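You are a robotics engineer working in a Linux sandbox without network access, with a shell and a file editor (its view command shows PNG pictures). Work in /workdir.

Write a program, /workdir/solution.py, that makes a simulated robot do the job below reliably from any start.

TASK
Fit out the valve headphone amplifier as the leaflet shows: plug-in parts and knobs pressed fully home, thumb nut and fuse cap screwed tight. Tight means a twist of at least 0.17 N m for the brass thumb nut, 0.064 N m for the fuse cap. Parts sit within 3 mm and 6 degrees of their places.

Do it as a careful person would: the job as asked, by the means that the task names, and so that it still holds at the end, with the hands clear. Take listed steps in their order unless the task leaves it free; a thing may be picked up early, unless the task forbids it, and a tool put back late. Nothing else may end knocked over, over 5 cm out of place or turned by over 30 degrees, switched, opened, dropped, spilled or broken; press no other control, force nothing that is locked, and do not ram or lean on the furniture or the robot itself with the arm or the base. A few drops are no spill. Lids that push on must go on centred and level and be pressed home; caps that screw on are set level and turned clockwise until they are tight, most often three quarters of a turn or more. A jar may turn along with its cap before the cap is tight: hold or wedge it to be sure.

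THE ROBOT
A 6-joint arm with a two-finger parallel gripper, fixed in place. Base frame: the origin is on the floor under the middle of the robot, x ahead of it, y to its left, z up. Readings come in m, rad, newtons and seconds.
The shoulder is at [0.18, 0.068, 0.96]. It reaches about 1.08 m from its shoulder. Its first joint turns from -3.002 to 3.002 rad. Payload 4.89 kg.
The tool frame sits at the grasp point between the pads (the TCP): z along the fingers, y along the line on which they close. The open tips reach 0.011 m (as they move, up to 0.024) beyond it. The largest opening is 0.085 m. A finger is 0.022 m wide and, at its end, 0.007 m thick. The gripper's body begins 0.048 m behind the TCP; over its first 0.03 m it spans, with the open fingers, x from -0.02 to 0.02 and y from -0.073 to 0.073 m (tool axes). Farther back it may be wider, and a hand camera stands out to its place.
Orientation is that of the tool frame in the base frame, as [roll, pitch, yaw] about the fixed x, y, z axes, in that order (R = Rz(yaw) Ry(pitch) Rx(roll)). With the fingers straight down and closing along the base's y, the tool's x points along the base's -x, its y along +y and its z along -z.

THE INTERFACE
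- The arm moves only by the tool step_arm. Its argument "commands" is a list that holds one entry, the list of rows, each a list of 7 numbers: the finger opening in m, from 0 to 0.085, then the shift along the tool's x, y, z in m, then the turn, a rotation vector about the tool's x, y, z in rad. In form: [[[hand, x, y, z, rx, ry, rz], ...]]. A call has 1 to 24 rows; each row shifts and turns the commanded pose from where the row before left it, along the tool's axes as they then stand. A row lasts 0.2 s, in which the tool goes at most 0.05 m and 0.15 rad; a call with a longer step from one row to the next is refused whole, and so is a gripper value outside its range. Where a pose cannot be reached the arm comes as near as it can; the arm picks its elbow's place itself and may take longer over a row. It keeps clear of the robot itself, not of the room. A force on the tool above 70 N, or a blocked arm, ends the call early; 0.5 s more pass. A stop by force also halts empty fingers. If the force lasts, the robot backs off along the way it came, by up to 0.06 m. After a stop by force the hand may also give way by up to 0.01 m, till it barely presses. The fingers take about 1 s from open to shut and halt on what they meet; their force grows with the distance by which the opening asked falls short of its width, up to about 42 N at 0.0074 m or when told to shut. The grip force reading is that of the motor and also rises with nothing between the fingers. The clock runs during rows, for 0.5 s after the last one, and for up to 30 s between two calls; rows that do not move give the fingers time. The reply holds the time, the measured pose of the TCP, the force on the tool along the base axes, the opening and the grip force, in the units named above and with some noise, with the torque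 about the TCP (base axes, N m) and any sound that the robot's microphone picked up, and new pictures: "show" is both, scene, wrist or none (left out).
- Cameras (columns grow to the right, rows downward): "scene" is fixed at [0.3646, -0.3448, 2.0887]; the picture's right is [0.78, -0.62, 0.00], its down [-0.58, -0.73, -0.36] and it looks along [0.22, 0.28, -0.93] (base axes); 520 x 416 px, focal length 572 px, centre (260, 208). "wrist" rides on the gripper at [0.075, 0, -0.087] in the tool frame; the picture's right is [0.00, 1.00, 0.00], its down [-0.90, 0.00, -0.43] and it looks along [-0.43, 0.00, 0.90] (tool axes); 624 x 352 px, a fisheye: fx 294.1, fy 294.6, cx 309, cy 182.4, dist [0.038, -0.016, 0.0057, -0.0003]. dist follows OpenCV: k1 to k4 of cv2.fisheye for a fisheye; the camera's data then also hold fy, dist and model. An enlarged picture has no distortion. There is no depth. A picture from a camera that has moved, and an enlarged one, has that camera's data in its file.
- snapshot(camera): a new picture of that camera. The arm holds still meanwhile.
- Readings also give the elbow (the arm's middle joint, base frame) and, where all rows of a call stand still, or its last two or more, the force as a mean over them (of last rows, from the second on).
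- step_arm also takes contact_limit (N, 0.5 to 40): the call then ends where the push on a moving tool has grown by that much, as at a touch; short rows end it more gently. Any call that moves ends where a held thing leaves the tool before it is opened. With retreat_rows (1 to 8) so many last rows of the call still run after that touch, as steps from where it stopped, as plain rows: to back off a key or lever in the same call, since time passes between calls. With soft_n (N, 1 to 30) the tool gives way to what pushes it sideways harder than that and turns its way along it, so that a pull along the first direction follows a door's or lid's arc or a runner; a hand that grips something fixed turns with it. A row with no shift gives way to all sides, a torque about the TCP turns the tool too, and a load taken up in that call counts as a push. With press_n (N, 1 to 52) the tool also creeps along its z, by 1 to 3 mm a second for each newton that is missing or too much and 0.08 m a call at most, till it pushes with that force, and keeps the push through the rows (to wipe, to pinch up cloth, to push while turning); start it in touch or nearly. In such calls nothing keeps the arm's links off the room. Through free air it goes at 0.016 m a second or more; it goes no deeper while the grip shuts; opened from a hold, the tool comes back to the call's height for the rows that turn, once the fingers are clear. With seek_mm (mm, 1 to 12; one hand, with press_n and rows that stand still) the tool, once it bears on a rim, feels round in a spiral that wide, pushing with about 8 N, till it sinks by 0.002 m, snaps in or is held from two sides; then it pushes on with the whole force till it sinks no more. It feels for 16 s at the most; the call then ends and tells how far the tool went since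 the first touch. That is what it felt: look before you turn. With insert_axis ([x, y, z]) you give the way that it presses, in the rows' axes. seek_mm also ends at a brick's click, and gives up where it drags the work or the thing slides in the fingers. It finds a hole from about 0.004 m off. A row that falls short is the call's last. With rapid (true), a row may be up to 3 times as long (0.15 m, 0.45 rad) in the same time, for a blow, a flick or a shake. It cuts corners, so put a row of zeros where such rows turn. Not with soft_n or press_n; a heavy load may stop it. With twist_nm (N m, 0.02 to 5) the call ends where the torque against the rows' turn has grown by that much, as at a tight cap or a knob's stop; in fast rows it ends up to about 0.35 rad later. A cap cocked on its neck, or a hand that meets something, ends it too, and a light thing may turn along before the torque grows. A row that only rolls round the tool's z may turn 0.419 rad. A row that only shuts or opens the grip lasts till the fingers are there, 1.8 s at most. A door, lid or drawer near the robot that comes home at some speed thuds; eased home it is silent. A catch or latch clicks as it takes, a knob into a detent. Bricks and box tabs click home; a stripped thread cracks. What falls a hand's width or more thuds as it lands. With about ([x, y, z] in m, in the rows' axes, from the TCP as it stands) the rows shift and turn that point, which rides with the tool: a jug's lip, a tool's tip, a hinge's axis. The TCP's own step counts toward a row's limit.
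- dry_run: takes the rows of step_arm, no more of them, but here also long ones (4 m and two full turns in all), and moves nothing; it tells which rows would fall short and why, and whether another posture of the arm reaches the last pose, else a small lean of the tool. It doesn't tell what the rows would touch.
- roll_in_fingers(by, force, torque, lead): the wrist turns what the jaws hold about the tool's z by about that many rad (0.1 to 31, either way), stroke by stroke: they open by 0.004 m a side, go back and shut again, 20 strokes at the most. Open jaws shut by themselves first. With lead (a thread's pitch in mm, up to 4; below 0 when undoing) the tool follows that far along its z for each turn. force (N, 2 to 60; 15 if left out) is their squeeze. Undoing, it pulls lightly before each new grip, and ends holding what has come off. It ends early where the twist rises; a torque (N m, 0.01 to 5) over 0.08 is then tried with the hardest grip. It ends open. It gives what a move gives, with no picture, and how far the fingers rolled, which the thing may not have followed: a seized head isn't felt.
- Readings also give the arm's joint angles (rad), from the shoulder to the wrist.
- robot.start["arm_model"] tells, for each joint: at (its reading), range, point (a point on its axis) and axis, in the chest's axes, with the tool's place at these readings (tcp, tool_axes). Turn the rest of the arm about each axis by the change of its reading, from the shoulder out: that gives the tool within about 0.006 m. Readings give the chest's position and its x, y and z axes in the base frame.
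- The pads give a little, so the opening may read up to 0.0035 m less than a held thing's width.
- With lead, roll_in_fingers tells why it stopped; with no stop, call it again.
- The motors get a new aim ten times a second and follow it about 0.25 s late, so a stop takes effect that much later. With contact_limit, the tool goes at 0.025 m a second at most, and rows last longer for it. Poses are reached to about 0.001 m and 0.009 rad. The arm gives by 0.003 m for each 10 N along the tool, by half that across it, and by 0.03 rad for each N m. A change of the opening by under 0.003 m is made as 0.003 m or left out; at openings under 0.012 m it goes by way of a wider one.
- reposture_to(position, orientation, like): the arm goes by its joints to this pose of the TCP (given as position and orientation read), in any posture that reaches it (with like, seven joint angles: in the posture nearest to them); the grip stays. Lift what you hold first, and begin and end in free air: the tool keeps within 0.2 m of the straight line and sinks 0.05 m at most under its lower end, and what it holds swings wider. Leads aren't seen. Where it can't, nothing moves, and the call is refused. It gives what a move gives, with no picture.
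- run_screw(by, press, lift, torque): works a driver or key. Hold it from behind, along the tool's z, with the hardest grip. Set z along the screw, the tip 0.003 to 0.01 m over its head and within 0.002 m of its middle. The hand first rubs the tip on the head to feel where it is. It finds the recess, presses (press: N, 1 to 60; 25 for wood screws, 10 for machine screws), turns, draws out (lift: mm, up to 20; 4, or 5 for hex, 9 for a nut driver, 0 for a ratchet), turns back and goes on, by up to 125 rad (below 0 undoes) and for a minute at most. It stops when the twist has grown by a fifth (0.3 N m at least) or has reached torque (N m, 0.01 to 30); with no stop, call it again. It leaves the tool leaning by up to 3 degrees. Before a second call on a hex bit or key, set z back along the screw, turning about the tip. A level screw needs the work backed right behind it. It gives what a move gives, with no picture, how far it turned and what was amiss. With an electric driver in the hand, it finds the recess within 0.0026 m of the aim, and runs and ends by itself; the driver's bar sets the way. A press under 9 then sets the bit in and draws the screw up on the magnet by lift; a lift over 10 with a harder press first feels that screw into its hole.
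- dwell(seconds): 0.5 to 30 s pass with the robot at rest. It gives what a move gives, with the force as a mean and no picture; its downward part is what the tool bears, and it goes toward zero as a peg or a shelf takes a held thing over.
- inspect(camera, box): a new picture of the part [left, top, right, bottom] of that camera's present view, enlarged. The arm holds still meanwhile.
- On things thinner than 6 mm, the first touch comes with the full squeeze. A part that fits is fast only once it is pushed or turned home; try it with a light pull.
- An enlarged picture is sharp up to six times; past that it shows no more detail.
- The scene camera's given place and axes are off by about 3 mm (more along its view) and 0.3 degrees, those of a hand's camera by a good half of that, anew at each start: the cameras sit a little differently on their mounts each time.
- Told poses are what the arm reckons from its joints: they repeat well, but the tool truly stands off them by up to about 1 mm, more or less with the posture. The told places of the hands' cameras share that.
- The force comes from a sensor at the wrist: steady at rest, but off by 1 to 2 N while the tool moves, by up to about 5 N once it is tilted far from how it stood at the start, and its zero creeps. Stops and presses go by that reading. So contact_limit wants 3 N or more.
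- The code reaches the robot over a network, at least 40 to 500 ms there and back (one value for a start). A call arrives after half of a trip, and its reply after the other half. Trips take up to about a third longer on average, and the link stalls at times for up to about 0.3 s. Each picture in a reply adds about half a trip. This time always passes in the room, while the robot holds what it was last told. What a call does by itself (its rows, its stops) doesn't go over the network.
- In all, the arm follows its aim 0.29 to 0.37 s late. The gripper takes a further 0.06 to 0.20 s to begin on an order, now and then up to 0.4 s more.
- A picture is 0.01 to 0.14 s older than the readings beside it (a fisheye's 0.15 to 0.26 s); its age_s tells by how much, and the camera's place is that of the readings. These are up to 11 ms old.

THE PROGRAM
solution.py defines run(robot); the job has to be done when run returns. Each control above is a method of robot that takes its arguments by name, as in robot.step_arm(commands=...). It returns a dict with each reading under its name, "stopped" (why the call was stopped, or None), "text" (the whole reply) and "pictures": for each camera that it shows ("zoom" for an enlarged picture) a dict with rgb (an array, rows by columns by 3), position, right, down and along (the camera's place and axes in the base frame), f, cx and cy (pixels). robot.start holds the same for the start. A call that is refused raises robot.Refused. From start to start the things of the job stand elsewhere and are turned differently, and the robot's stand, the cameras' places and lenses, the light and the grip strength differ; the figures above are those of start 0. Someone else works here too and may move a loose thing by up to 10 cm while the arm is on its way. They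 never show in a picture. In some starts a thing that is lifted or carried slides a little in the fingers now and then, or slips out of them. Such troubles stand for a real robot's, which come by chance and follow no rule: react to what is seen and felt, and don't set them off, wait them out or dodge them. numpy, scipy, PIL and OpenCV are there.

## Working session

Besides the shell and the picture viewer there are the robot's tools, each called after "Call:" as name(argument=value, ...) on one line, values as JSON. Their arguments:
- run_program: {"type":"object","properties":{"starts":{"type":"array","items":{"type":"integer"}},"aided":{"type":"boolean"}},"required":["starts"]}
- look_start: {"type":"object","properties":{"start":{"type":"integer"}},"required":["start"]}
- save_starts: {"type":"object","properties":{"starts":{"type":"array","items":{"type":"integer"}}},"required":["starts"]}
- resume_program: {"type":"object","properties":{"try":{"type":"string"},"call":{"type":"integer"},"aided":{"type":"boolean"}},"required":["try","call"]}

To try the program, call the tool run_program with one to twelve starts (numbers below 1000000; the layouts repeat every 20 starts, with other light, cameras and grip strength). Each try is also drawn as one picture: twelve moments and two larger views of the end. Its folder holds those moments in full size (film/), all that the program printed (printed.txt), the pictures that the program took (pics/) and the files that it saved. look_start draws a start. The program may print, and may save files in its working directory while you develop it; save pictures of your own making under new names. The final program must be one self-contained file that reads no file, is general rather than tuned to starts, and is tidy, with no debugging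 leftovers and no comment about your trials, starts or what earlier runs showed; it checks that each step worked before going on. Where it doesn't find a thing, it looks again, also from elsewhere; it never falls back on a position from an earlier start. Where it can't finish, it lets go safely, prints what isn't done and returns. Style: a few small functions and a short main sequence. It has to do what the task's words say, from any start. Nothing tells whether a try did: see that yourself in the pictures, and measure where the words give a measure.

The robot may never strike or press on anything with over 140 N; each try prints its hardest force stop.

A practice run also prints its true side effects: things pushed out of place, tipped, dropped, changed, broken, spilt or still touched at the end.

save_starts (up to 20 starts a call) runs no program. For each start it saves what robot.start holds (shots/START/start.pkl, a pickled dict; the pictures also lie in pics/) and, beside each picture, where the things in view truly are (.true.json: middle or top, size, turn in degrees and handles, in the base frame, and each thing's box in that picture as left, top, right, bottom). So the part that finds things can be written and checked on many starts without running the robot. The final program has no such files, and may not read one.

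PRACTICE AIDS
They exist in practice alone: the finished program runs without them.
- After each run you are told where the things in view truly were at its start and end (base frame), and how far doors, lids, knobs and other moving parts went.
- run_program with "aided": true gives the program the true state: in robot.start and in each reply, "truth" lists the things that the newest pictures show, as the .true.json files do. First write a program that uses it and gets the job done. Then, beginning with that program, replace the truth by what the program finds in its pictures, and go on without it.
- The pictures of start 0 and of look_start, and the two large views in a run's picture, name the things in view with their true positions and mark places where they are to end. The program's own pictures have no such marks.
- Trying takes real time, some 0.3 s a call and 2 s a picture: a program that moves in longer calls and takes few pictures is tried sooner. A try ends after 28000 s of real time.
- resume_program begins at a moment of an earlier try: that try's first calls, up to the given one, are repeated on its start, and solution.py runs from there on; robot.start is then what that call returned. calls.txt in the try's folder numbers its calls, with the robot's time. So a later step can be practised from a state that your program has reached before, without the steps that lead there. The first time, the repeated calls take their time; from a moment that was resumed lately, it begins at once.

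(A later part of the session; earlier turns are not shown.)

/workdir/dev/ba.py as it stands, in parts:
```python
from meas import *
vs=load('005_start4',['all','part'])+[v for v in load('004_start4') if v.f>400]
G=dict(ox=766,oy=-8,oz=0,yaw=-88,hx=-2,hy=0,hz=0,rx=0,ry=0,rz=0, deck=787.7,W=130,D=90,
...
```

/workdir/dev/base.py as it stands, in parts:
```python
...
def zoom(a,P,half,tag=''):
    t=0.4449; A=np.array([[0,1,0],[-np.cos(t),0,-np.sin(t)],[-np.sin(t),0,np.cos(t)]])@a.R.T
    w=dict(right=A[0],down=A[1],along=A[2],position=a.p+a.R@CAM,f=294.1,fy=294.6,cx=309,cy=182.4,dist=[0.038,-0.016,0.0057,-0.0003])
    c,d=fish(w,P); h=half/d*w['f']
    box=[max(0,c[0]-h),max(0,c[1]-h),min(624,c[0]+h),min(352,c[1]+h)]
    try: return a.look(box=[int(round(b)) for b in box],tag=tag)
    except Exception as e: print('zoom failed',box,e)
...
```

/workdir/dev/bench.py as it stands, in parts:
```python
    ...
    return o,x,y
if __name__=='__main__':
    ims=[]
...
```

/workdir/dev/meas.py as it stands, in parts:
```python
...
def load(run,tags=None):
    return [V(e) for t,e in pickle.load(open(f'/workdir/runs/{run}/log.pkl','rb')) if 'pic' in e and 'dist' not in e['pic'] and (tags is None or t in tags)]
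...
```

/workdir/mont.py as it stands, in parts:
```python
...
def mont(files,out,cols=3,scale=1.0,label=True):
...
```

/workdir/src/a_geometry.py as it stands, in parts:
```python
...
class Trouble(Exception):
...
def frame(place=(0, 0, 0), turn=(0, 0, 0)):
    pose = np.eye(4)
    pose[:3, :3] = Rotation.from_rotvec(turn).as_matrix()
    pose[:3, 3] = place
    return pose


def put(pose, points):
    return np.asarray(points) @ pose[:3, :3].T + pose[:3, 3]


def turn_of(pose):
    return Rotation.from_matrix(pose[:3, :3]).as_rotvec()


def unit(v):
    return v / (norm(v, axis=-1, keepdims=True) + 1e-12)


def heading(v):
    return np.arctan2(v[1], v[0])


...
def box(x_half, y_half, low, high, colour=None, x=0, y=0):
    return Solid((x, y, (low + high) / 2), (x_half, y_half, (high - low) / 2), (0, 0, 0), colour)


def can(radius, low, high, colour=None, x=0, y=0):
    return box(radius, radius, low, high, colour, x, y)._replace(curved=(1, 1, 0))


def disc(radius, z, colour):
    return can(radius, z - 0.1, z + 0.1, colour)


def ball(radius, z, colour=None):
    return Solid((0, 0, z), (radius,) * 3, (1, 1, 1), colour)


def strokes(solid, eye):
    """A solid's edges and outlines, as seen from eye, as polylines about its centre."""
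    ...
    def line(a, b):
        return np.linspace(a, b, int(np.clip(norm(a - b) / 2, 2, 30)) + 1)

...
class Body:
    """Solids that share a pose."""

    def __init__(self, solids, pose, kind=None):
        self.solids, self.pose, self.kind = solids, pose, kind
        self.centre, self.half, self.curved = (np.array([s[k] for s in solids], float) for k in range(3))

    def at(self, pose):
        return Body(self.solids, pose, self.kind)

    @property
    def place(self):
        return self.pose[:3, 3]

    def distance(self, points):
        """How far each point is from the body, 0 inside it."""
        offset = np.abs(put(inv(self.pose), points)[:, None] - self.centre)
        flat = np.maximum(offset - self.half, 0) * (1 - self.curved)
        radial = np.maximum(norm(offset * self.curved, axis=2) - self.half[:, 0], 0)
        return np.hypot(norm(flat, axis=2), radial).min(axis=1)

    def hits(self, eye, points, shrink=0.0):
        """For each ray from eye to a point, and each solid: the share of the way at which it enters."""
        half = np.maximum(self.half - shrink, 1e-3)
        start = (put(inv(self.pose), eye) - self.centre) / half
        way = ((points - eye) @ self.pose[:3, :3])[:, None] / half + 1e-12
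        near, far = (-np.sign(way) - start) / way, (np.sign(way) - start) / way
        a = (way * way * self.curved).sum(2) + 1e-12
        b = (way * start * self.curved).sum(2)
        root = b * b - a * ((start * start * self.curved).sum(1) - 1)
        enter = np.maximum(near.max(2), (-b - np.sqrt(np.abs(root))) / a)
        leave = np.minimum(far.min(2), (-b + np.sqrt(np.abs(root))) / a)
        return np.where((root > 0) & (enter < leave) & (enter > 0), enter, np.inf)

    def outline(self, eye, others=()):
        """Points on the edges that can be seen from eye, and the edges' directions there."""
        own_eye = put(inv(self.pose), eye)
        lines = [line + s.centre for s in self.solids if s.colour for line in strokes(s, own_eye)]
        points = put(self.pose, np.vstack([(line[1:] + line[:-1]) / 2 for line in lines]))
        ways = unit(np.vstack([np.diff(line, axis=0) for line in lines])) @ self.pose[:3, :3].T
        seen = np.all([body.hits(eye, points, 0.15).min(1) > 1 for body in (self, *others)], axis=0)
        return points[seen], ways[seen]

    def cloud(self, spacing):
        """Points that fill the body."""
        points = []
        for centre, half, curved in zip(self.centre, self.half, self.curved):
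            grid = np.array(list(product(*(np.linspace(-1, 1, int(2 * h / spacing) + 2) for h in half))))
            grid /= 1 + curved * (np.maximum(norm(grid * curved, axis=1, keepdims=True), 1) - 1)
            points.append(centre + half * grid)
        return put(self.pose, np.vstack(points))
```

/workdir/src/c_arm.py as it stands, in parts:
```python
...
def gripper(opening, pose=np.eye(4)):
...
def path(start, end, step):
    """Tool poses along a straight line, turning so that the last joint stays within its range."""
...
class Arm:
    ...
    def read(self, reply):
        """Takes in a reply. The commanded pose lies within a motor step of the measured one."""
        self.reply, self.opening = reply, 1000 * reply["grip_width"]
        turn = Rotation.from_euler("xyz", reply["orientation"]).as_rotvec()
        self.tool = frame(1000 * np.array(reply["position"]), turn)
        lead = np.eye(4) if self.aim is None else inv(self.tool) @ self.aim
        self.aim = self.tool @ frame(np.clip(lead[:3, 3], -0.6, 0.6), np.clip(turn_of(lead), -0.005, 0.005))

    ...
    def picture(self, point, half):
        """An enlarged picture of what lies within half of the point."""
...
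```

```bash
cd /workdir; ls runs/010_start20/pics | head -8; head -5 runs/010_start20/calls.txt | cut -c1-150; cat > dev/logs.py <<'E'
import pickle,glob,sys,numpy as np,cv2
sys.path.insert(0,'/workdir'); from mont import mont
from PIL import Image
from scipy.spatial.transform import Rotation
np.set_printoptions(precision=2,suppress=True,linewidth=200)
def tool_of(r):
    T=np.eye(4); T[:3,:3]=Rotation.from_euler('xyz',r['orientation']).as_matrix(); T[:3,3]=1000*np.array(r['position']); return T
def truth_of(r):
    T=r.get('truth') or []
    return T if isinstance(T,list) else T['things']
def shots(run):
    """list of dicts: pic, tool, opening, truth, call, note"""
    d=f'/workdir/runs/{run}'; log=pickle.load(open(d+'/log.pkl','rb')); files=sorted(glob.glob(d+'/pics/*zoom.png'),key=lambda f:int(f.split('/')[-1].split('_')[0])); out=[]; k=0; call=-1
    for name,kw,r in log:
        if name=='note':
            if out: out[-1].setdefault('notes',[]).append((kw,r))
            continue
        call+=1
        if 'position' in r: last=r
        if 'zoom' in r['pictures']:
            p=dict(r['pictures']['zoom']); p['rgb']=np.array(Image.open(files[k]).convert('RGB')); 
            out.append(dict(pic=p,tool=tool_of(last),opening=1000*last['grip_width'],truth=truth_of(r),call=call,file=files[k],t=last['t'])); k+=1
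    return out
def old(run):
    out=[]
    for t,e in pickle.load(open(f'/workdir/runs/{run}/log.pkl','rb')):
        if 'pic' in e and 'dist' not in e['pic']:
            T=np.eye(4); T[:3,:3]=e['R']; T[:3,3]=e['p']*1000
            out.append(dict(pic=e['pic'],tool=T,opening=1000*e['w'],truth=e.get('truth'),tag=t))
    return out
E
python3 - <<'E'
import sys; sys.path.insert(0,'/workdir/dev')
from logs import *
ims=[]
for k in (20,21,22,23,25,26,27,28,30,31,33,35): ims.append(shots(f'010_start{k}')[0]['pic']['rgb'])
S=shots('010_start31'); print([int(s['pic']['f']) for s in S])
ims+=[s['pic']['rgb'] for s in S[5:]]
mont(ims,'/tmp/a.png',6,0.42)
E
```

```text
000_scene.json
000_scene.png
000_wrist.json
000_wrist.png
002_zoom.json
002_zoom.png
004_zoom.json
004_zoom.png
1 2.4 s step_arm
2 2.5 s inspect
3 4.8 s step_arm
4 5.0 s inspect
5 6.7 s step_arm
[341, 588, 364, 366, 366, 624, 626, 625, 626, 625, 624]
```

View /tmp/a.png

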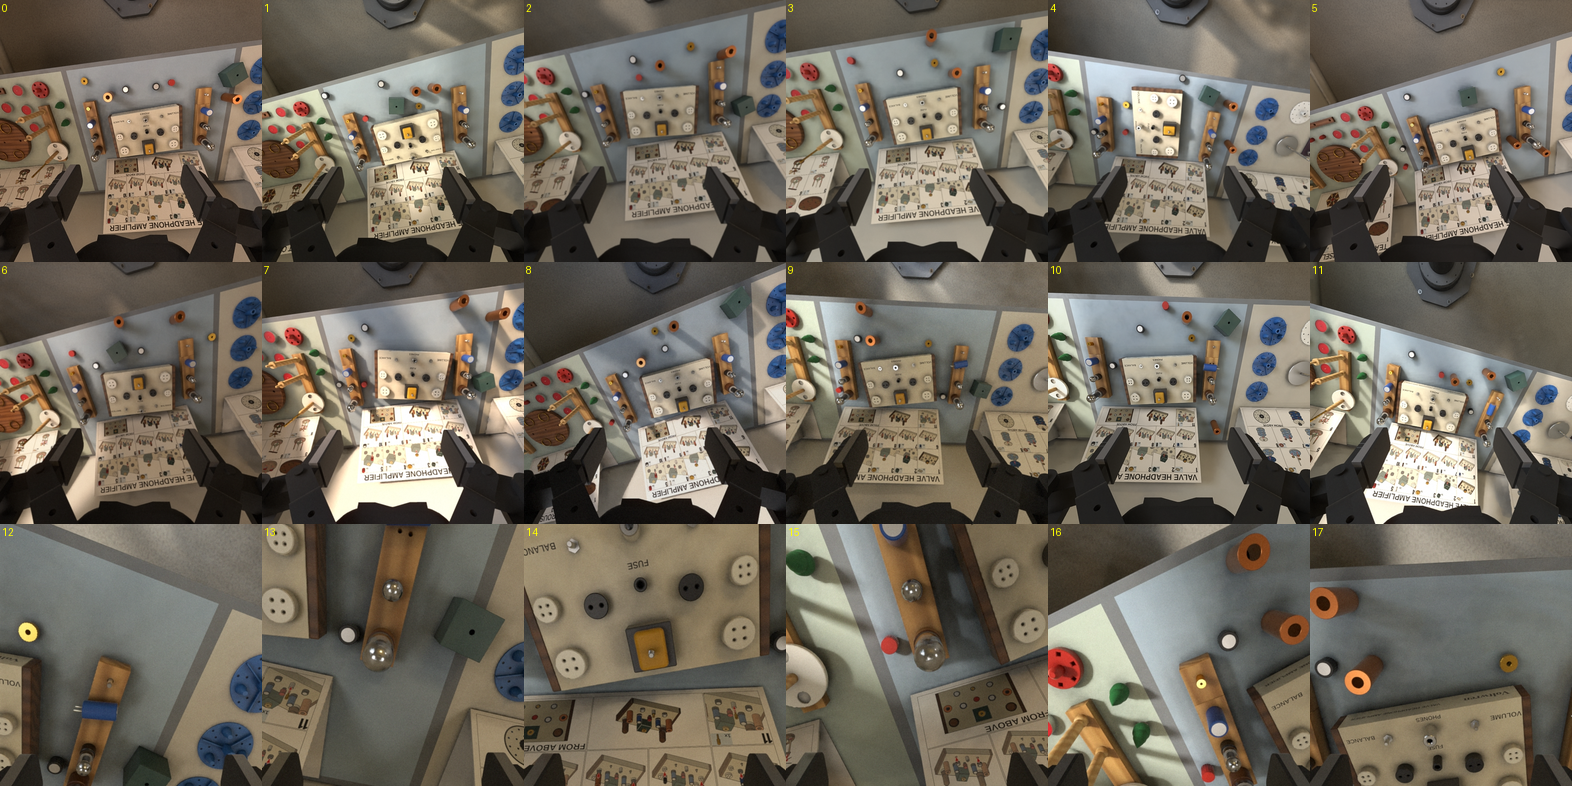

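```bash
cd /workdir/src && python3 - <<'E'
s=open('a_geometry.py').read()
old=s[s.index('    def outline(self, eye'):s.index('    def cloud(')]
new='''    @property
    def opaque(self):
        return Body([s for s in self.solids if s.colour], self.pose)

    def outline(self, eye, others):
        """Points on the edges that can be seen from eye, and the edges' directions there."""
        own, own_eye = self.opaque, put(inv(self.pose), eye)
        lines = [line + s.centre for s in own.solids for line in strokes(s, own_eye)]
        points = put(self.pose, np.vstack([(line[1:] + line[:-1]) / 2 for line in lines]))
        ways = unit(np.vstack([np.diff(line, axis=0) for line in lines])) @ self.pose[:3, :3].T
        seen = in_sight(eye, points, [own, *others])
        return points[seen], ways[seen]

    def patches(self, eye, others):
        """For each colour, points of the surface that show it to eye."""
        own = self.opaque
        pattern = 0.8 * unit(np.array(list(product((-1, -0.4, 0.4, 1), repeat=3)))[::3])
        aims = put(self.pose, (own.centre[:, None] + own.half[:, None] * pattern).reshape(-1, 3))
        shares = own.hits(eye, aims)
        points = eye + np.minimum(shares.min(1), 1)[:, None] * (aims - eye)
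        colours = np.array([s.colour for s in own.solids])[shares.argmin(1)]
        seen = in_sight(eye, points, others)
        return {colour: thinned(points[seen & (colours == colour)], 24) for colour in set(colours[seen])}

'''
s=s.replace(old,new)
s+='''

def in_sight(eye, points, bodies):
    seen = np.ones(len(points), bool)
    for body in bodies:
        seen &= body.hits(eye, points, shrink=0.15).min(1) > 1
    return seen


def thinned(items, most):
    return items[::len(items) // most + 1]
'''
open('a_geometry.py','w').write(s)
E
cat > b_vision.py <<'E'


# ---------------------------------------------------------------- pictures

# hue in degrees and its tolerance; ranges of saturation and of brightness against the picture's median
COLOURS = {
    "black": (0, 999, 0.0, 1.0, 0.0, 0.7),
    "white": (0, 999, 0.0, 0.3, 0.8, 9.0),
    "steel": (0, 999, 0.0, 0.45, 0.2, 9.0),
    "cream": (42, 40, 0.05, 0.4, 0.9, 9.0),
    "green": (150, 60, 0.08, 0.55, 0.15, 0.9),
    "blue": (220, 15, 0.45, 1.0, 0.2, 9.0),
    "red": (2, 10, 0.5, 1.0, 0.2, 9.0),
    "copper": (22, 9, 0.55, 1.0, 0.2, 9.0),
    "brown": (20, 15, 0.3, 1.0, 0.1, 1.2),
    "wood": (32, 9, 0.4, 0.8, 0.3, 9.0),
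    "brass": (44, 10, 0.5, 1.0, 0.2, 9.0),
}
LEVEL = (20, 20, 0, 0, 0, 0.3)


class View:
    """An enlarged picture of the hand camera."""

    def __init__(self, picture, tool, mount, opening):
        self.tool, self.mount, self.hand = tool, mount, gripper(opening, tool)
        self.f, self.middle = picture["f"], np.array([picture["cx"], picture["cy"]]) - 0.5
        self.rgb = cv2.GaussianBlur(picture["rgb"].astype(np.float32), (0, 0), 1.0)
        self.size = np.array(self.rgb.shape[1::-1])

    @property
    def eye(self):
        return (self.tool @ self.mount)[:3, 3]

    def pixels(self, points):
        seen = put(inv(self.tool @ self.mount), points)
        return self.middle + self.f * seen[..., :2] / np.maximum(seen[..., 2:], 1)

    def normals(self, points, ways):
        return unit(self.pixels(points + 0.1 * ways) - self.pixels(points)) @ [[0, -1], [1, 0]]

    def shows(self, points, border=0):
        return (np.abs(self.pixels(points) - self.size / 2) < self.size / 2 - border).all(-1)

    @cached_property
    def edges(self):
        """For eight directions, how clearly an edge across that direction passes by each pixel."""
        tone = np.log(self.rgb + 25)
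        dx, dy = (cv2.Sobel(tone, -1, *order, scale=1 / 8) for order in ((1, 0), (0, 1)))
        xx, xy, yy = (dx * dx).sum(2), (dx * dy).sum(2), (dy * dy).sum(2)
        normal, clear = np.arctan2(2 * xy, xx - yy) / 2, (xx + yy) / (xx + yy + 0.025 ** 2)
        return np.array([cv2.dilate(clear * np.cos(normal - k * np.pi / 8) ** 8, np.ones((3, 3))) for k in range(8)])

    @cached_property
    def colours(self):
        """For each colour, how well each pixel agrees with it."""
        hue, saturation, value = cv2.split(cv2.cvtColor(self.rgb, cv2.COLOR_RGB2HSV))
        value = np.log((value + 1) / np.median(value))
        maps = {}
        for name, (centre, slack, pale, rich, dark, bright) in COLOURS.items():
            off = [np.maximum(np.abs((hue - centre + 180) % 360 - 180) / slack - 1, 0) * 2,
                   (saturation - np.clip(saturation, pale, rich)) / 0.1,
                   (value - np.clip(value, np.log(dark + 0.01), np.log(bright))) / 0.25]
            maps[name] = np.exp(-np.square(off).sum(0))
        return maps

    def sample(self, maps, layers, points):
        """The mean of the maps at the points' pixels; what lies outside the picture counts little."""
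        pixels = self.pixels(points).round().astype(int)
        inside = np.clip(pixels, 0, self.size - 1)
        return np.where((inside == pixels).all(-1), maps[layers, inside[..., 1], inside[..., 0]], 0.2).mean(-1)

    def search(self, body, reach=0, others=()):
        """Slides the body level, by up to reach, to where it looks most like the picture: score and body."""
        others = [self.hand, *others]
        points, ways = (thinned(v, 250) for v in body.outline(self.eye, others))
        patches = body.patches(self.eye, others)
        if len(points) < 12 or not patches:
            return 0.0, body
        step = 3 * norm(body.place - self.eye) / self.f
        ticks = step * np.arange(-int(reach / step), int(reach / step) + 1)
        shifts = np.stack(np.meshgrid(ticks, ticks, [0]), -1).reshape(-1, 1, 3)
        colour = np.prod([self.sample(self.colours[name][None], 0, spots + shifts) ** (1 / len(patches))
                          for name, spots in patches.items()], axis=0)
        likely = np.argsort(-colour)[:600]
        layers = np.round(heading(self.normals(points, ways).T) * 8 / np.pi).astype(int) % 8
        scores = colour[likely] * self.sample(self.edges, layers, points + shifts[likely])
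        return scores.max(), body.at(frame(shifts[likely[scores.argmax()], 0]) @ body.pose)

    def marks(self, body, span, others):
        """Outline points with the edge found within span of each: point, pixel and pixel normal per mm."""
        scale = self.f / norm(body.place - self.eye)
        steps = np.arange(-int(2 * span * scale) - 6, int(2 * span * scale) + 7) / 2
        points, ways = body.outline(self.eye, [self.hand, *others])
        inside = self.shows(points, steps[-1] + 1)
        points, normals = points[inside], self.normals(points[inside], ways[inside])
        if not len(points):
            return points, normals, normals
        grid = (self.pixels(points)[:, None] + steps[:, None] * normals[:, None]).astype(np.float32)
        profile = cv2.remap(self.rgb, grid[..., 0], grid[..., 1], cv2.INTER_LINEAR)
        slope, steps = norm(profile[:, 2:] - profile[:, :-2], axis=2), steps[1:-1]
        peak = (slope * np.exp(-(steps / steps[-1]) ** 2))[:, 1:-1].argmax(1) + 1
        for _ in range(3):
            before, top, after = (slope[np.arange(len(peak)), peak + k] for k in (-1, 0, 1))
            peak = np.clip(peak + (after > top) - (before > top), 1, len(steps) - 2)
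        found = (top >= np.maximum(before, after)) & (top > 3)
        offset = steps[peak] + (before - after) / np.minimum(before - 2 * top + after, -1e-6) / 4
        return points[found], (self.pixels(points) + offset[:, None] * normals)[found], normals[found] / scale


def fit(views, body, leeway=LEVEL, basis=None, others=(), spans=(3, 1.5, 0.7), mount_leeway=(0,) * 6):
    """Moves the body, and the camera on its mount, till the outline lies on the pictures' edges.

    A leeway tells how far each of the three shifts and turns is expected to go, along the axes of basis.
    """
    basis = frame(body.place) if basis is None else basis
    spread, mount = np.r_[leeway, mount_leeway].astype(float), views[0].mount
    free = np.flatnonzero(spread)

    def moved(x):
        change = np.zeros(12)
        change[free] = x * spread[free]
        for view in views:
            view.mount = mount @ frame(change[6:9], change[9:])
        return basis @ frame(change[:3], change[3:6]) @ inv(basis) @ body.pose

    def misfit(x, pose, marks):
        step = moved(x) @ inv(pose)
        gaps = [((view.pixels(put(step, points)) - pixels) * normals).sum(1)
                for view, (points, pixels, normals) in zip(views, marks)]
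        return np.concatenate([*gaps, 0.1 * x])

    x = np.zeros(len(free))
    for span in spans:
        pose = moved(x)
        marks = [view.marks(body.at(pose), span, others) for view in views]
        x = least_squares(misfit, x, args=(pose, marks), loss="cauchy", f_scale=span / 3, max_nfev=15).x
    return body.at(moved(x))
E
cat > d_things.py <<'E'


# ---------------------------------------------------------------- the things

DECK, RACK_TOP = 50.0, 34.0


def both(solid):
    """A solid and its mirror image across the middle of the chassis."""
    return [solid, solid._replace(centre=np.multiply(solid.centre, (-1, 1, 1)))]


def pins(radius, length, spots):
    return [can(radius, -length, 0, "steel", x, y) for x, y in spots]


def square(half):
    return list(product((-half, half), repeat=2))


CHASSIS = [box(128, 90, 0, DECK, "cream"), *both(box(6, 90, 0, DECK, "brown", 134)),
           *both(can(17.7, DECK, 65.2, "cream", 100, 55)), *both(can(13.2, DECK, 65.2, "cream", 108, -8)),
           *both(can(13.4, DECK, 64.4, "black", 52, -2)), *both(can(3, DECK, 67, "steel", 62, -62)),
           can(6.9, DECK, 71.7, "black", 0, -14), can(8.4, DECK, 82.5, "steel", 0, -64),
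           box(24.7, 24.7, DECK, 80, "black", 0, 50), box(16, 20, 80, 96, "brass", 0, 50),
           can(3, 96, 114, "steel", 0, 50)]
RACK = [box(112, 20, 0, RACK_TOP, "wood")]

# grip: width between the fingers; depth: how far the finger tips go below the top;
# rest: height above the table as supplied; places: where it belongs on the chassis;
# entry: how far above its place it first meets the chassis; turns: how many ways round it fits (0: any);
# fixing: ("set",), ("press",) or ("screw", pitch, torque)
Kind = namedtuple("Kind", "name solids grip depth rest places entry turns fixing")
LEAFLET = [
    Kind("transformer cover", [box(28, 28, 0, 53, "green"), disc(3.5, 53, "black")],
         56, 25, 0, [(0, 50, DECK)], 30, 4, ("set",)),
    Kind("thumb nut", [can(12.5, 0, 14, "brass"), disc(3.5, 14, "brass")],
         25, 11, 0, [(0, 50, 103)], 11, 0, ("screw", 1.0, 0.22)),
    Kind("fuse", [can(3.15, 0, 32, "steel")],
         6.3, 8, 22, [(0, -14, 51)], 21, 0, ("set",)),
    Kind("fuse cap", [can(11, 0, 24, "red")],
         22, 14, 0, [(0, -14, 64)], 8, 0, ("screw", 2.0, 0.1)),
    Kind("capacitor", [can(12.5, 0, 46, "blue"), disc(9.5, 46, "white"), *pins(1.2, 12, [(-6, 0), (6, 0)])],
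         25, 22, RACK_TOP, [(-52, -2, 65), (52, -2, 65)], 12, 2, ("press",)),
    Kind("small valve", [can(11.5, 0, 14, "black"), can(10.5, 14, 46), ball(10, 45.5, "steel"),
                         *pins(1, 11, square(4.2))],
         21, 26, RACK_TOP, [(-108, -8, 65), (108, -8, 65)], 11, 4, ("press",)),
    Kind("valve screen", [can(15.5, 0, 76, "copper"), disc(7, 76, "black")],
         31.4, 22, 0, [(-108, -8, DECK), (108, -8, DECK)], 71, 0, ("set",)),
    Kind("large valve", [can(16.5, 0, 24, "brown"), can(15.5, 24, 80), ball(15, 79.5, "steel"),
                         *pins(1.4, 13, square(5.8))],
         31, 34, RACK_TOP, [(-100, 55, 65), (100, 55, 65)], 13, 4, ("press",)),
    Kind("knob", [can(13, 0, 18, "black"), disc(9, 18, "white")],
         26, 14, 0, [(-62, -62, 54), (62, -62, 54)], 13, 0, ("press",)),
    Kind("jack adapter", [can(6, 0, 22, "brass"), can(3.2, -30, 0, "brass"), disc(1.7, 22, "black")],
         12, 16, RACK_TOP, [(0, -64, 82)], 30, 0, ("press",)),
]
E
cd /workdir; cat > dev/build.sh <<'E'
#!/bin/bash
# build.sh [extra files]: joins src/*.py into /tmp/core.py
cat /workdir/src/[a-z]_*.py > /tmp/core.py
E
chmod +x dev/build.sh; dev/build.sh; cat >> dev/logs.py <<'E'
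sys.path.insert(0,'/tmp')
import core as C
NAMES={'brass thumb nut':'thumb nut','control knob':'knob'}
KIND={k.name:k for k in C.LEAFLET}
def view(s,mount=None): return C.View(s['pic'],s['tool'],C.CAMERA if mount is None else mount,s['opening'])
def body_of(t):
    n=NAMES.get(t['name'],t['name']); c=1000*np.array(t['centre'])
    if n=='amplifier chassis': return C.Body(C.CHASSIS,C.frame([c[0],c[1],740],np.radians(t['yaw'])*C.UP))
    if n not in KIND or t['tilt']>5: return None
    b=C.Body(KIND[n].solids,np.eye(4),KIND[n]); mid=((b.centre+b.half)[:,2].max()+(b.centre-b.half)[:,2].min())/2
    return b.at(C.frame(c-mid*C.UP,np.radians(t['yaw'])*C.UP))
def draw(s,v,bodies,others=(),im=None,col=(0,255,0)):
    im=s['pic']['rgb'].copy() if im is None else im
    for b in bodies:
        P,_=b.outline(v.eye,[v.hand,*others])
        for p in v.pixels(P):
            if abs(p).max()<2000: cv2.circle(im,tuple((p*16).round().astype(int).tolist()),14,col,-1,cv2.LINE_AA,4)
    return im
RUNS10=[f'010_start{k}' for k in (20,21,22,23,25,26,27,28,30,31,33,35)]
E
cat > dev/t1.py <<'E'
from logs import *
import time
ims=[]; out={}
for run in RUNS10:
    S=shots(run); v=view(S[0]); t0=time.time()
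    tr=[body_of(t) for t in S[0]['truth'] if 'chassis' in t['name']][0]
    ray=(v.tool@v.mount)[:3,:3]@[0,-0.17,1]; P=v.eye+ray*(740-v.eye[2])/ray[2]
    r=[v.search(C.Body(C.CHASSIS,C.frame(P,a*C.UP)),220) for a in np.radians(np.arange(0,360,5))]
    sc=np.array([x[0] for x in r]); k=sc.argmax(); b=r[k][1]; second=max(sc[i] for i in range(72) if min((i-k)%72,(k-i)%72)>3)
    b=C.fit([v],b,spans=(10,5,3)); t1=time.time()
    vs=[view(s) for s in S[1:5]]
    b2=C.fit(vs,b,spans=(4,2,1,0.7),mount_leeway=(2,2,2,.004,.004,.004)); m=np.linalg.inv(C.CAMERA)@vs[0].mount
    print(run,'%.2f %.2f'%(sc[k],second),'%.2f'%v.search(b)[0],b.place-tr.place,b2.place-tr.place,'%.2f'%np.degrees(C.turn_of(np.linalg.inv(tr.pose)@b2.pose)[2]),m[:3,3],C.turn_of(m)*1000,np.array([x.search(b2)[0] for x in vs]),'%.1f %.1f'%(t1-t0,time.time()-t1))
    out[run]=(vs[0].mount,b2.pose)
    if len(ims)<6: ims+= [draw(S[2],vs[1],[b2]),draw(S[3],vs[2],[b2])]
pickle.dump(out,open('/tmp/cal.pkl','wb')); mont(ims,'/tmp/a.png',3,0.85)
E
cd dev; python3 t1.py
```

```text
010_start20 0.70 0.35 0.87 [0.7  1.29 0.  ] [ 0.99 -0.4   0.  ] -0.11 [-0.91  2.69 -2.32] [ 3.19  0.31 -1.6 ] [0.89 0.85 0.79 0.8 ] 5.9 1.7
010_start21 0.77 0.31 0.82 [ 0.97 -1.81  0.  ] [ 0.01 -1.21  0.  ] -0.64 [ 0.5   0.01 -3.61] [-0.73 -0.97 -1.1 ] [0.86 0.85 0.82 0.78] 5.9 1.6
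010_start22 0.77 0.41 0.88 [ 0.03 -0.17  0.  ] [ 0.21 -0.11  0.  ] -0.55 [ 0.68  0.58 -1.99] [-0.61 -4.24 13.4 ] [0.87 0.84 0.79 0.78] 5.9 1.6
010_start23 0.83 0.41 0.88 [2.87 0.06 0.  ] [ 0.12 -0.49  0.  ] -0.55 [-1.58 -1.59 -2.52] [-2.82 -2.57  4.89] [0.87 0.83 0.82 0.79] 6.3 1.7
010_start25 0.74 0.38 0.83 [ 2.25 -3.76  0.  ] [ 1.65 -1.27  0.  ] 0.04 [-0.12  2.45 -4.29] [ 2.03  6.46 -3.63] [0.88 0.81 0.36 0.47] 6.0 1.7
010_start26 0.77 0.42 0.89 [-1.77 -1.53  0.  ] [ 0.32 -0.32  0.  ] 0.02 [ 1.59  2.9  -1.41] [ 2.75 -1.34  0.65] [0.86 0.89 0.8  0.77] 5.8 1.6
010_start27 0.83 0.30 0.86 [3.79 2.9  0.  ] [-0.14  0.55  0.  ] -0.26 [-2.1   0.49 -1.  ] [-0.54 -3.77 -3.99] [0.86 0.83 0.79 0.79] 6.0 1.7
010_start28 0.71 0.39 0.90 [-1.09 -2.89  0.  ] [-0.39 -0.08  0.  ] -1.15 [ 0.3  -0.2  -2.81] [ 1.76  0.45 11.68] [0.85 0.85 0.82 0.82] 6.1 1.7
010_start30 0.80 0.36 0.88 [ 0.97 -0.09  0.  ] [ 0.06 -0.3   0.  ] 0.43 [-1.22  1.73 -1.89] [ 1.51  3.02 -1.65] [0.9  0.86 0.83 0.78] 6.2 1.6
010_start31 0.82 0.43 0.88 [ 1.78 -0.27  0.  ] [ 0.26 -0.46  0.  ] 0.23 [ 0.64 -0.98 -2.59] [-1.38 -3.7   3.02] [0.9  0.84 0.81 0.83] 6.0 1.6
010_start33 0.85 0.43 0.88 [1.02 1.2  0.  ] [-0.28  0.39  0.  ] 0.04 [ 0.03  1.79 -3.07] [ 4.    2.35 -4.41] [0.89 0.86 0.81 0.81] 6.2 1.7
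010_start35 0.72 0.31 0.81 [-2.81 -0.88  0.  ] [-0.31 -0.31  0.  ] -0.70 [-0.    2.3   3.46] [-0.19 -3.86  7.74] [0.86 0.83 0.77 0.77] 5.9 1.6
```

View /tmp/a.png

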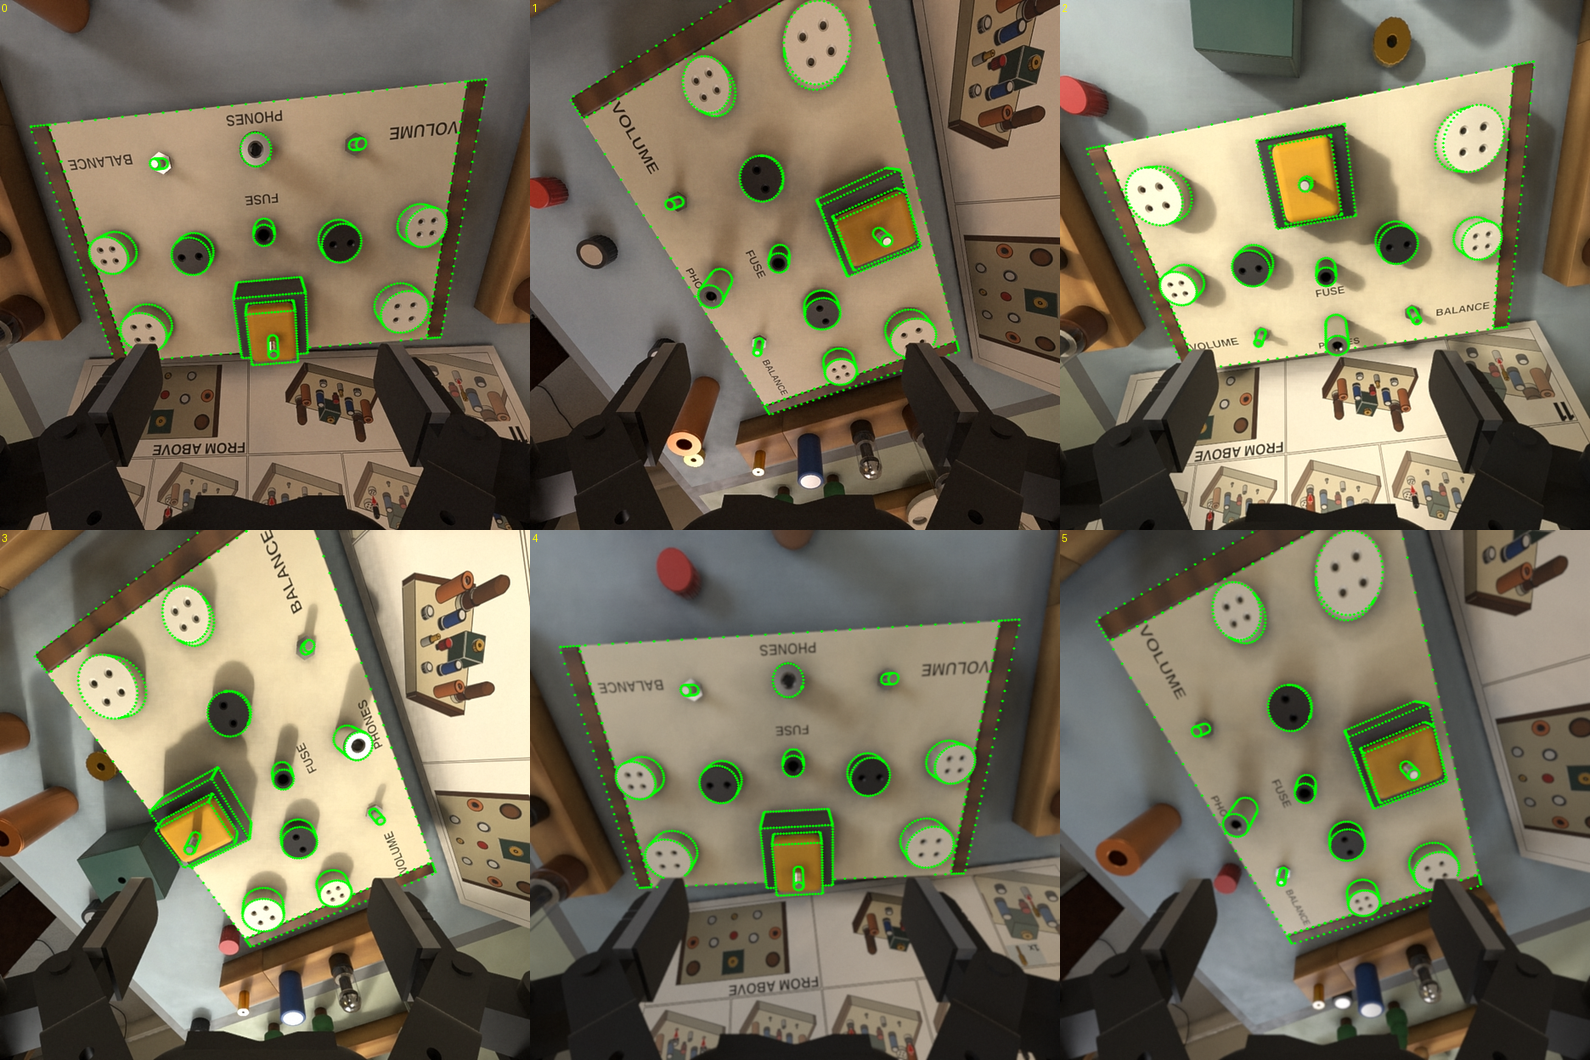

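```bash
cd /workdir/dev; cat > t2.py <<'E'
from logs import *
from scipy.optimize import least_squares
from core import box,can,both,disc
G=dict(W=128,D=90,cw=140,cd=90,cz=50,lr=17.7,lz=65.2,lu=100,lv=55,sr=13.2,sz=65.2,su=108,sv=-8,cr=13.4,ccz=64.4,cu=52,cv=-2,kr=3,kz=67,ku=62,kv=-62,fr=6.9,fz=71.7,fv=-14,jr=8.4,jz=82.5,jv=-64,tw=24.7,td=24.7,tz=80,tv=50,bw=16,bd=20,bz=96,ur=3,uz=114,uv=50)
def model(g):
    g=type('g',(),g); D=50
    return [box(g.W,g.D,0,D,"cream"),*both(box((g.cw-g.W)/2,g.cd,0,g.cz,"brown",(g.cw+g.W)/2)),*both(can(g.lr,D,g.lz,"cream",g.lu,g.lv)),*both(can(g.sr,D,g.sz,"cream",g.su,g.sv)),
      *both(can(g.cr,D,g.ccz,"black",g.cu,g.cv)),*both(can(g.kr,D+3,g.kz,"steel",g.ku,g.kv)),can(g.fr,D,g.fz,"black",0,g.fv),can(g.jr,D,g.jz,"steel",0,g.jv),box(g.tw,g.td,D,g.tz,"black",0,g.tv),box(g.bw,g.bd,g.tz,g.bz,"brass",0,g.tv),can(g.ur,g.bz,g.uz,"steel",0,g.uv)]
def jac(model,G,keys,pose,P):
    """d(point)/d(dim) by keeping the point's place within its solid"""
    b=C.Body(model(G),pose); Q=C.put(np.linalg.inv(pose),P)
    rel=(Q[:,None]-b.centre)/b.half; lev=np.maximum((np.abs(rel)*(1-b.curved)).max(2),np.linalg.norm(rel*b.curved,axis=2))
    edge=np.abs(lev-1)*b.half[:,0]+np.where(b.half[:,2]<0.5,np.abs(np.linalg.norm(rel[...,:2],axis=2)-1)*b.half[:,0]+np.abs(rel[...,2])*0.1-np.abs(lev-1)*b.half[:,0],0)+np.where((b.curved[:,0]>0)&(b.curved[:,2]==0),np.abs(np.linalg.norm(rel[...,:2],axis=2)-1)*b.half[:,0],0)+np.where(b.curved[:,0]==0,np.abs(np.sort(np.abs(rel),2)[...,1]-1)*b.half[:,:2].min(1),0)
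    edge[:,[s.colour is None for s in b.solids]]=99
    i=edge.argmin(1); r=rel[np.arange(len(P)),i]; J=[]
    for k in keys:
        b2=C.Body(model(dict(G,**{k:G[k]+0.01})),pose); J.append(((b2.centre[i]+r*b2.half[i])-Q)/0.01@pose[:3,:3].T)
    return np.array(J)
def solve(A,b,n=8,s=0.25):
    x=np.zeros(A.shape[1])
    for _ in range(n):
        w=1/(1+((A@x+b)/s)**2); x=-np.linalg.solve(A.T@(A*w[:,None])+1e-1*np.eye(len(x)),A.T@(w*b))
    return x,A@x+b
def rows(model,G,keys,v,pose,span,others=()):
    P,q,n=v.marks(C.Body(model(G),pose),span,others)
    if not len(P): return np.zeros((0,len(keys))),np.zeros(0)
    J=jac(model,G,keys,pose,P); p0=v.pixels(P)
    return np.array([((v.pixels(P+0.01*j)-p0)*n).sum(1)/0.01 for j in J]).T,((p0-q)*n).sum(1)
if __name__=='__main__':
    cal=pickle.load(open('/tmp/cal.pkl','rb')); D={}
    for run in RUNS10:
        S=shots(run); D[run]=[[view(s) for s in S[1:]],cal[run][1],[body_of(t) for t in S[0]['truth'] if 'chassis' in t['name']][0]]
    D['005']=[[view(s) for s in old('005_start4') if s['tag'] in('all','part')][::2],C.frame([766,-8,740],np.radians(-88)*C.UP),None]; D['005'][2]=C.Body(C.CHASSIS,D['005'][1])
    keys=[k for k in G if k not in('lu','su','cu','cv','lv','sv')]
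    for it in range(3):
        A=[];B=[]
        for run,d in D.items():
            for v in d[0]: v.mount=C.CAMERA
            b=C.fit(d[0],C.Body(model(G),d[1]),spans=(4,2,1,0.7),mount_leeway=(2,2,3,.004,.004,.004)); d[1]=b.pose; m=np.linalg.inv(C.CAMERA)@d[0][0].mount
            cal[run]=(d[0][0].mount,b.pose)
            if it==2: print(run,b.place-d[2].place,'%.2f'%np.degrees(C.turn_of(np.linalg.inv(d[2].pose)@b.pose)[2]),m[:3,3],C.turn_of(m)*1000)
            for v in d[0]:
                a,r=rows(model,G,keys,v,b.pose,1.5 if it==0 else 1); A.append(a);B.append(r)
        x,r=solve(np.vstack(A),np.concatenate(B))
        for k,dx in zip(keys,x): G[k]+=dx
        print(np.median(abs(r)),{k:round(float(G[k]),1) for k in keys})
    pickle.dump(cal,open('/tmp/cal.pkl','wb'))
E
time python3 t2.py
```

```text
0.35693051418579114 {'W': 128.0, 'D': 90.0, 'cw': 139.5, 'cd': 89.6, 'cz': 50.2, 'lr': 17.8, 'lz': 64.7, 'sr': 13.3, 'sz': 64.8, 'cr': 13.4, 'ccz': 64.7, 'kr': 2.9, 'kz': 66.4, 'ku': 62.0, 'kv': -62.0, 'fr': 6.8, 'fz': 71.8, 'fv': -13.9, 'jr': 8.5, 'jz': 83.0, 'jv': -64.0, 'tw': 24.6, 'td': 24.6, 'tz': 80.0, 'tv': 50.1, 'bw': 15.7, 'bd': 20.2, 'bz': 94.5, 'ur': 2.9, 'uz': 113.3, 'uv': 50.1}
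0.3355304453823603 {'W': 127.9, 'D': 89.9, 'cw': 139.4, 'cd': 89.5, 'cz': 50.2, 'lr': 17.9, 'lz': 64.6, 'sr': 13.3, 'sz': 64.7, 'cr': 13.4, 'ccz': 64.6, 'kr': 2.9, 'kz': 66.3, 'ku': 62.0, 'kv': -62.0, 'fr': 6.8, 'fz': 71.8, 'fv': -13.9, 'jr': 8.5, 'jz': 83.1, 'jv': -63.9, 'tw': 24.6, 'td': 24.6, 'tz': 79.9, 'tv': 50.1, 'bw': 15.7, 'bd': 20.4, 'bz': 93.2, 'ur': 2.8, 'uz': 113.1, 'uv': 50.2}
010_start20 [ 0.96 -0.43  0.  ] -0.36 [-0.46  2.33 -2.09] [ 2.03 -2.26  2.35]
010_start21 [ 0.06 -1.2   0.  ] -0.51 [ 0.37  0.06 -3.47] [-0.29 -0.34 -2.43]
010_start22 [ 0.17 -0.09  0.  ] 0.24 [ 0.18  0.58 -1.8 ] [-0.47  0.46 -0.44]
010_start23 [ 0.1  -0.55  0.  ] -0.19 [-1.94 -1.46 -2.19] [-1.96  0.07 -0.12]
010_start25 [-0.22  1.04  0.  ] -0.29 [ 2.25  0.63 -4.84] [1.84 5.79 2.06]
010_start26 [ 0.31 -0.33  0.  ] 0.19 [ 1.45  2.48 -1.19] [ 1.27 -0.33 -1.6 ]
010_start27 [-0.16  0.53  0.  ] -0.25 [-2.33  0.32 -0.8 ] [-1.02 -2.94 -4.19]
010_start28 [-0.45 -0.07  0.  ] -0.52 [-0.07 -0.32 -2.5 ] [1.6  3.74 0.9 ]
010_start30 [ 0.11 -0.26  0.  ] 0.40 [-0.96  1.52 -1.57] [ 0.97  1.88 -1.6 ]
010_start31 [ 0.27 -0.47  0.  ] 0.42 [ 0.55 -0.85 -2.3 ] [-0.56 -2.77 -0.53]
010_start33 [-0.25  0.44  0.  ] -0.26 [ 0.18  1.58 -2.8 ] [3.42 0.95 0.57]
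010_start35 [-0.29 -0.27  0.  ] -0.12 [-0.28  2.19  3.81] [-0.15 -0.98 -1.44]
005 [0.1  0.09 0.  ] -0.01 [1.9  0.68 1.38] [-1.8   1.21 -0.48]
0.32786992564484413 {'W': 127.9, 'D': 89.9, 'cw': 139.3, 'cd': 89.5, 'cz': 50.1, 'lr': 17.9, 'lz': 64.5, 'sr': 13.4, 'sz': 64.6, 'cr': 13.4, 'ccz': 64.5, 'kr': 2.9, 'kz': 66.3, 'ku': 62.0, 'kv': -61.9, 'fr': 6.8, 'fz': 71.8, 'fv': -13.9, 'jr': 8.6, 'jz': 82.9, 'jv': -63.8, 'tw': 24.6, 'td': 24.6, 'tz': 79.9, 'tv': 50.1, 'bw': 15.8, 'bd': 20.6, 'bz': 91.6, 'ur': 2.7, 'uz': 113.1, 'uv': 50.3}
real	0m48.451s
user	1m9.340s
sys	0m0.879s
```

```bash
cd /workdir/dev; cat > t3.py <<'E'
from logs import *
cal=pickle.load(open('/tmp/cal.pkl','rb')); ims=[]
for run in ('010_start25','010_start21','010_start35'):
    S=shots(run); m,pose=cal[run]; b=C.Body(C.CHASSIS,pose)
    for k,s in enumerate(S[1:8]):
        v=view(s,m); P,q,n=v.marks(b,1.5,()); r=((v.pixels(P)-q)*n).sum(1)
        b2=C.fit([v],b,(5,5,5,0,0,0.1)); P,q,n=v.marks(b2,1.5,()); r2=((v.pixels(P)-q)*n).sum(1)
        p=s['pic']; A=np.eye(4); A[:3,:3]=np.array([p['right'],p['down'],p['along']]).T; A[:3,3]=1000*np.array(p['position']); N=s['tool']@C.CAMERA
        print(run,k,len(r),'%.2f %.2f'%(np.median(abs(r)),np.median(abs(r2))),b2.place-b.place,'%.2f'%v.search(b)[0],A[:3,3]-N[:3,3],1000*Rotation.from_matrix(A[:3,:3]@N[:3,:3].T).as_rotvec(),p['age_s'])
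        if run=='010_start25' and k in(1,2,3): ims.append(draw(s,v,[b]))
mont(ims,'/tmp/a.png',3,0.85)
E
python3 t3.py
```

```text
010_start25 0 1284 0.39 0.36 [-0.15  0.11  0.05] 0.88 [-1.04 -1.24 -0.1 ] [ 0.44 -1.05  0.3 ] 0.225
010_start25 1 1176 0.37 0.36 [ 0.05  0.11 -0.21] 0.81 [-1.14 -1.44 -0.2 ] [ 0.42 -1.1   0.4 ] 0.231
010_start25 2 1234 0.37 0.37 [-0.1   0.04  0.01] 0.84 [-1.11 -0.89 -0.25] [-0.43 -1.23  0.55] 0.227
010_start25 3 1198 0.51 0.46 [-0.12  0.13 -0.43] 0.84 [-0.96 -1.19  0.08] [-0.29 -1.77 -0.11] 0.2
010_start25 4 132 0.78 0.21 [ 0.18 -1.73  2.03] 0.05 [-0.54 -1.16 -0.05] [ 0.67  0.44 -0.11] 0.209
010_start25 5 110 0.95 0.10 [  8.79  -9.69 -28.1 ] 0.05 [-1.09 -1.59 -0.11] [ 0.14 -3.47  0.2 ] 0.21
010_start25 6 634 0.41 0.26 [ 0.25 -0.18 -0.87] 0.36 [-1.27 -0.75  0.23] [-0.04 -1.4  -0.68] 0.209
010_start21 0 1481 0.36 0.32 [-0.09 -0.01 -0.49] 0.87 [-0.33 -1.19  0.  ] [-0.33  0.41 -0.58] 0.2
010_start21 1 1154 0.35 0.31 [ 0.13 -0.04  0.04] 0.85 [-0.23 -0.89  0.1 ] [-0.26  0.25 -1.  ] 0.197
010_start21 2 1186 0.44 0.40 [-0.18  0.17 -0.35] 0.83 [ 0.02 -1.19  0.28] [-0.19 -0.34 -0.29] 0.218
010_start21 3 1184 0.37 0.33 [-0.11 -0.07 -0.03] 0.79 [ 0.14 -1.18  0.2 ] [ 0.52  0.08 -1.32] 0.195
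010_start21 4 238 0.45 0.35 [ 1.95 -1.7  -3.77] 0.10 [-0.33 -1.28  0.15] [ 1.04  0.47 -1.58] 0.206
010_start21 5 268 0.49 0.36 [ 0.03 -0.53 -1.9 ] 0.11 [-0.13 -1.05 -0.15] [-0.9   0.74 -0.53] 0.205
010_start21 6 1154 0.30 0.29 [ 0.05 -0.05 -0.2 ] 0.78 [-0.02 -0.93  0.05] [ 0.27 -0.51 -1.13] 0.196
010_start35 0 1460 0.27 0.27 [-0.01  0.09 -0.32] 0.86 [-0.85 -0.97 -0.15] [-1.33 -1.11 -1.27] 0.202
010_start35 1 1204 0.47 0.43 [-0.01 -0.29 -0.48] 0.84 [-0.71 -0.94  0.35] [ 0.64 -0.82 -1.52] 0.192
010_start35 2 1199 0.46 0.38 [ 0.08  0.02 -0.59] 0.77 [-0.87 -0.51  0.23] [-0.88  0.78 -0.8 ] 0.204
010_start35 3 1193 0.41 0.37 [-0.12  0.08 -0.1 ] 0.78 [-0.85 -0.89 -0.2 ] [ 0.45 -0.46 -2.23] 0.182
010_start35 4 87 0.69 0.09 [  8.84  -6.76 -20.97] 0.06 [-0.62 -0.82  0.4 ] [-1.6   0.94 -1.39] 0.2
010_start35 5 127 1.14 0.36 [ 0.31 -1.8  -3.27] 0.07 [-0.98 -0.53  0.35] [ 0.1  -0.29 -1.36] 0.198
010_start35 6 986 0.39 0.30 [ 0.28 -0.04 -0.77] 0.58 [-1.03 -1.13  0.23] [ 0.19 -0.17 -2.58] 0.182
```

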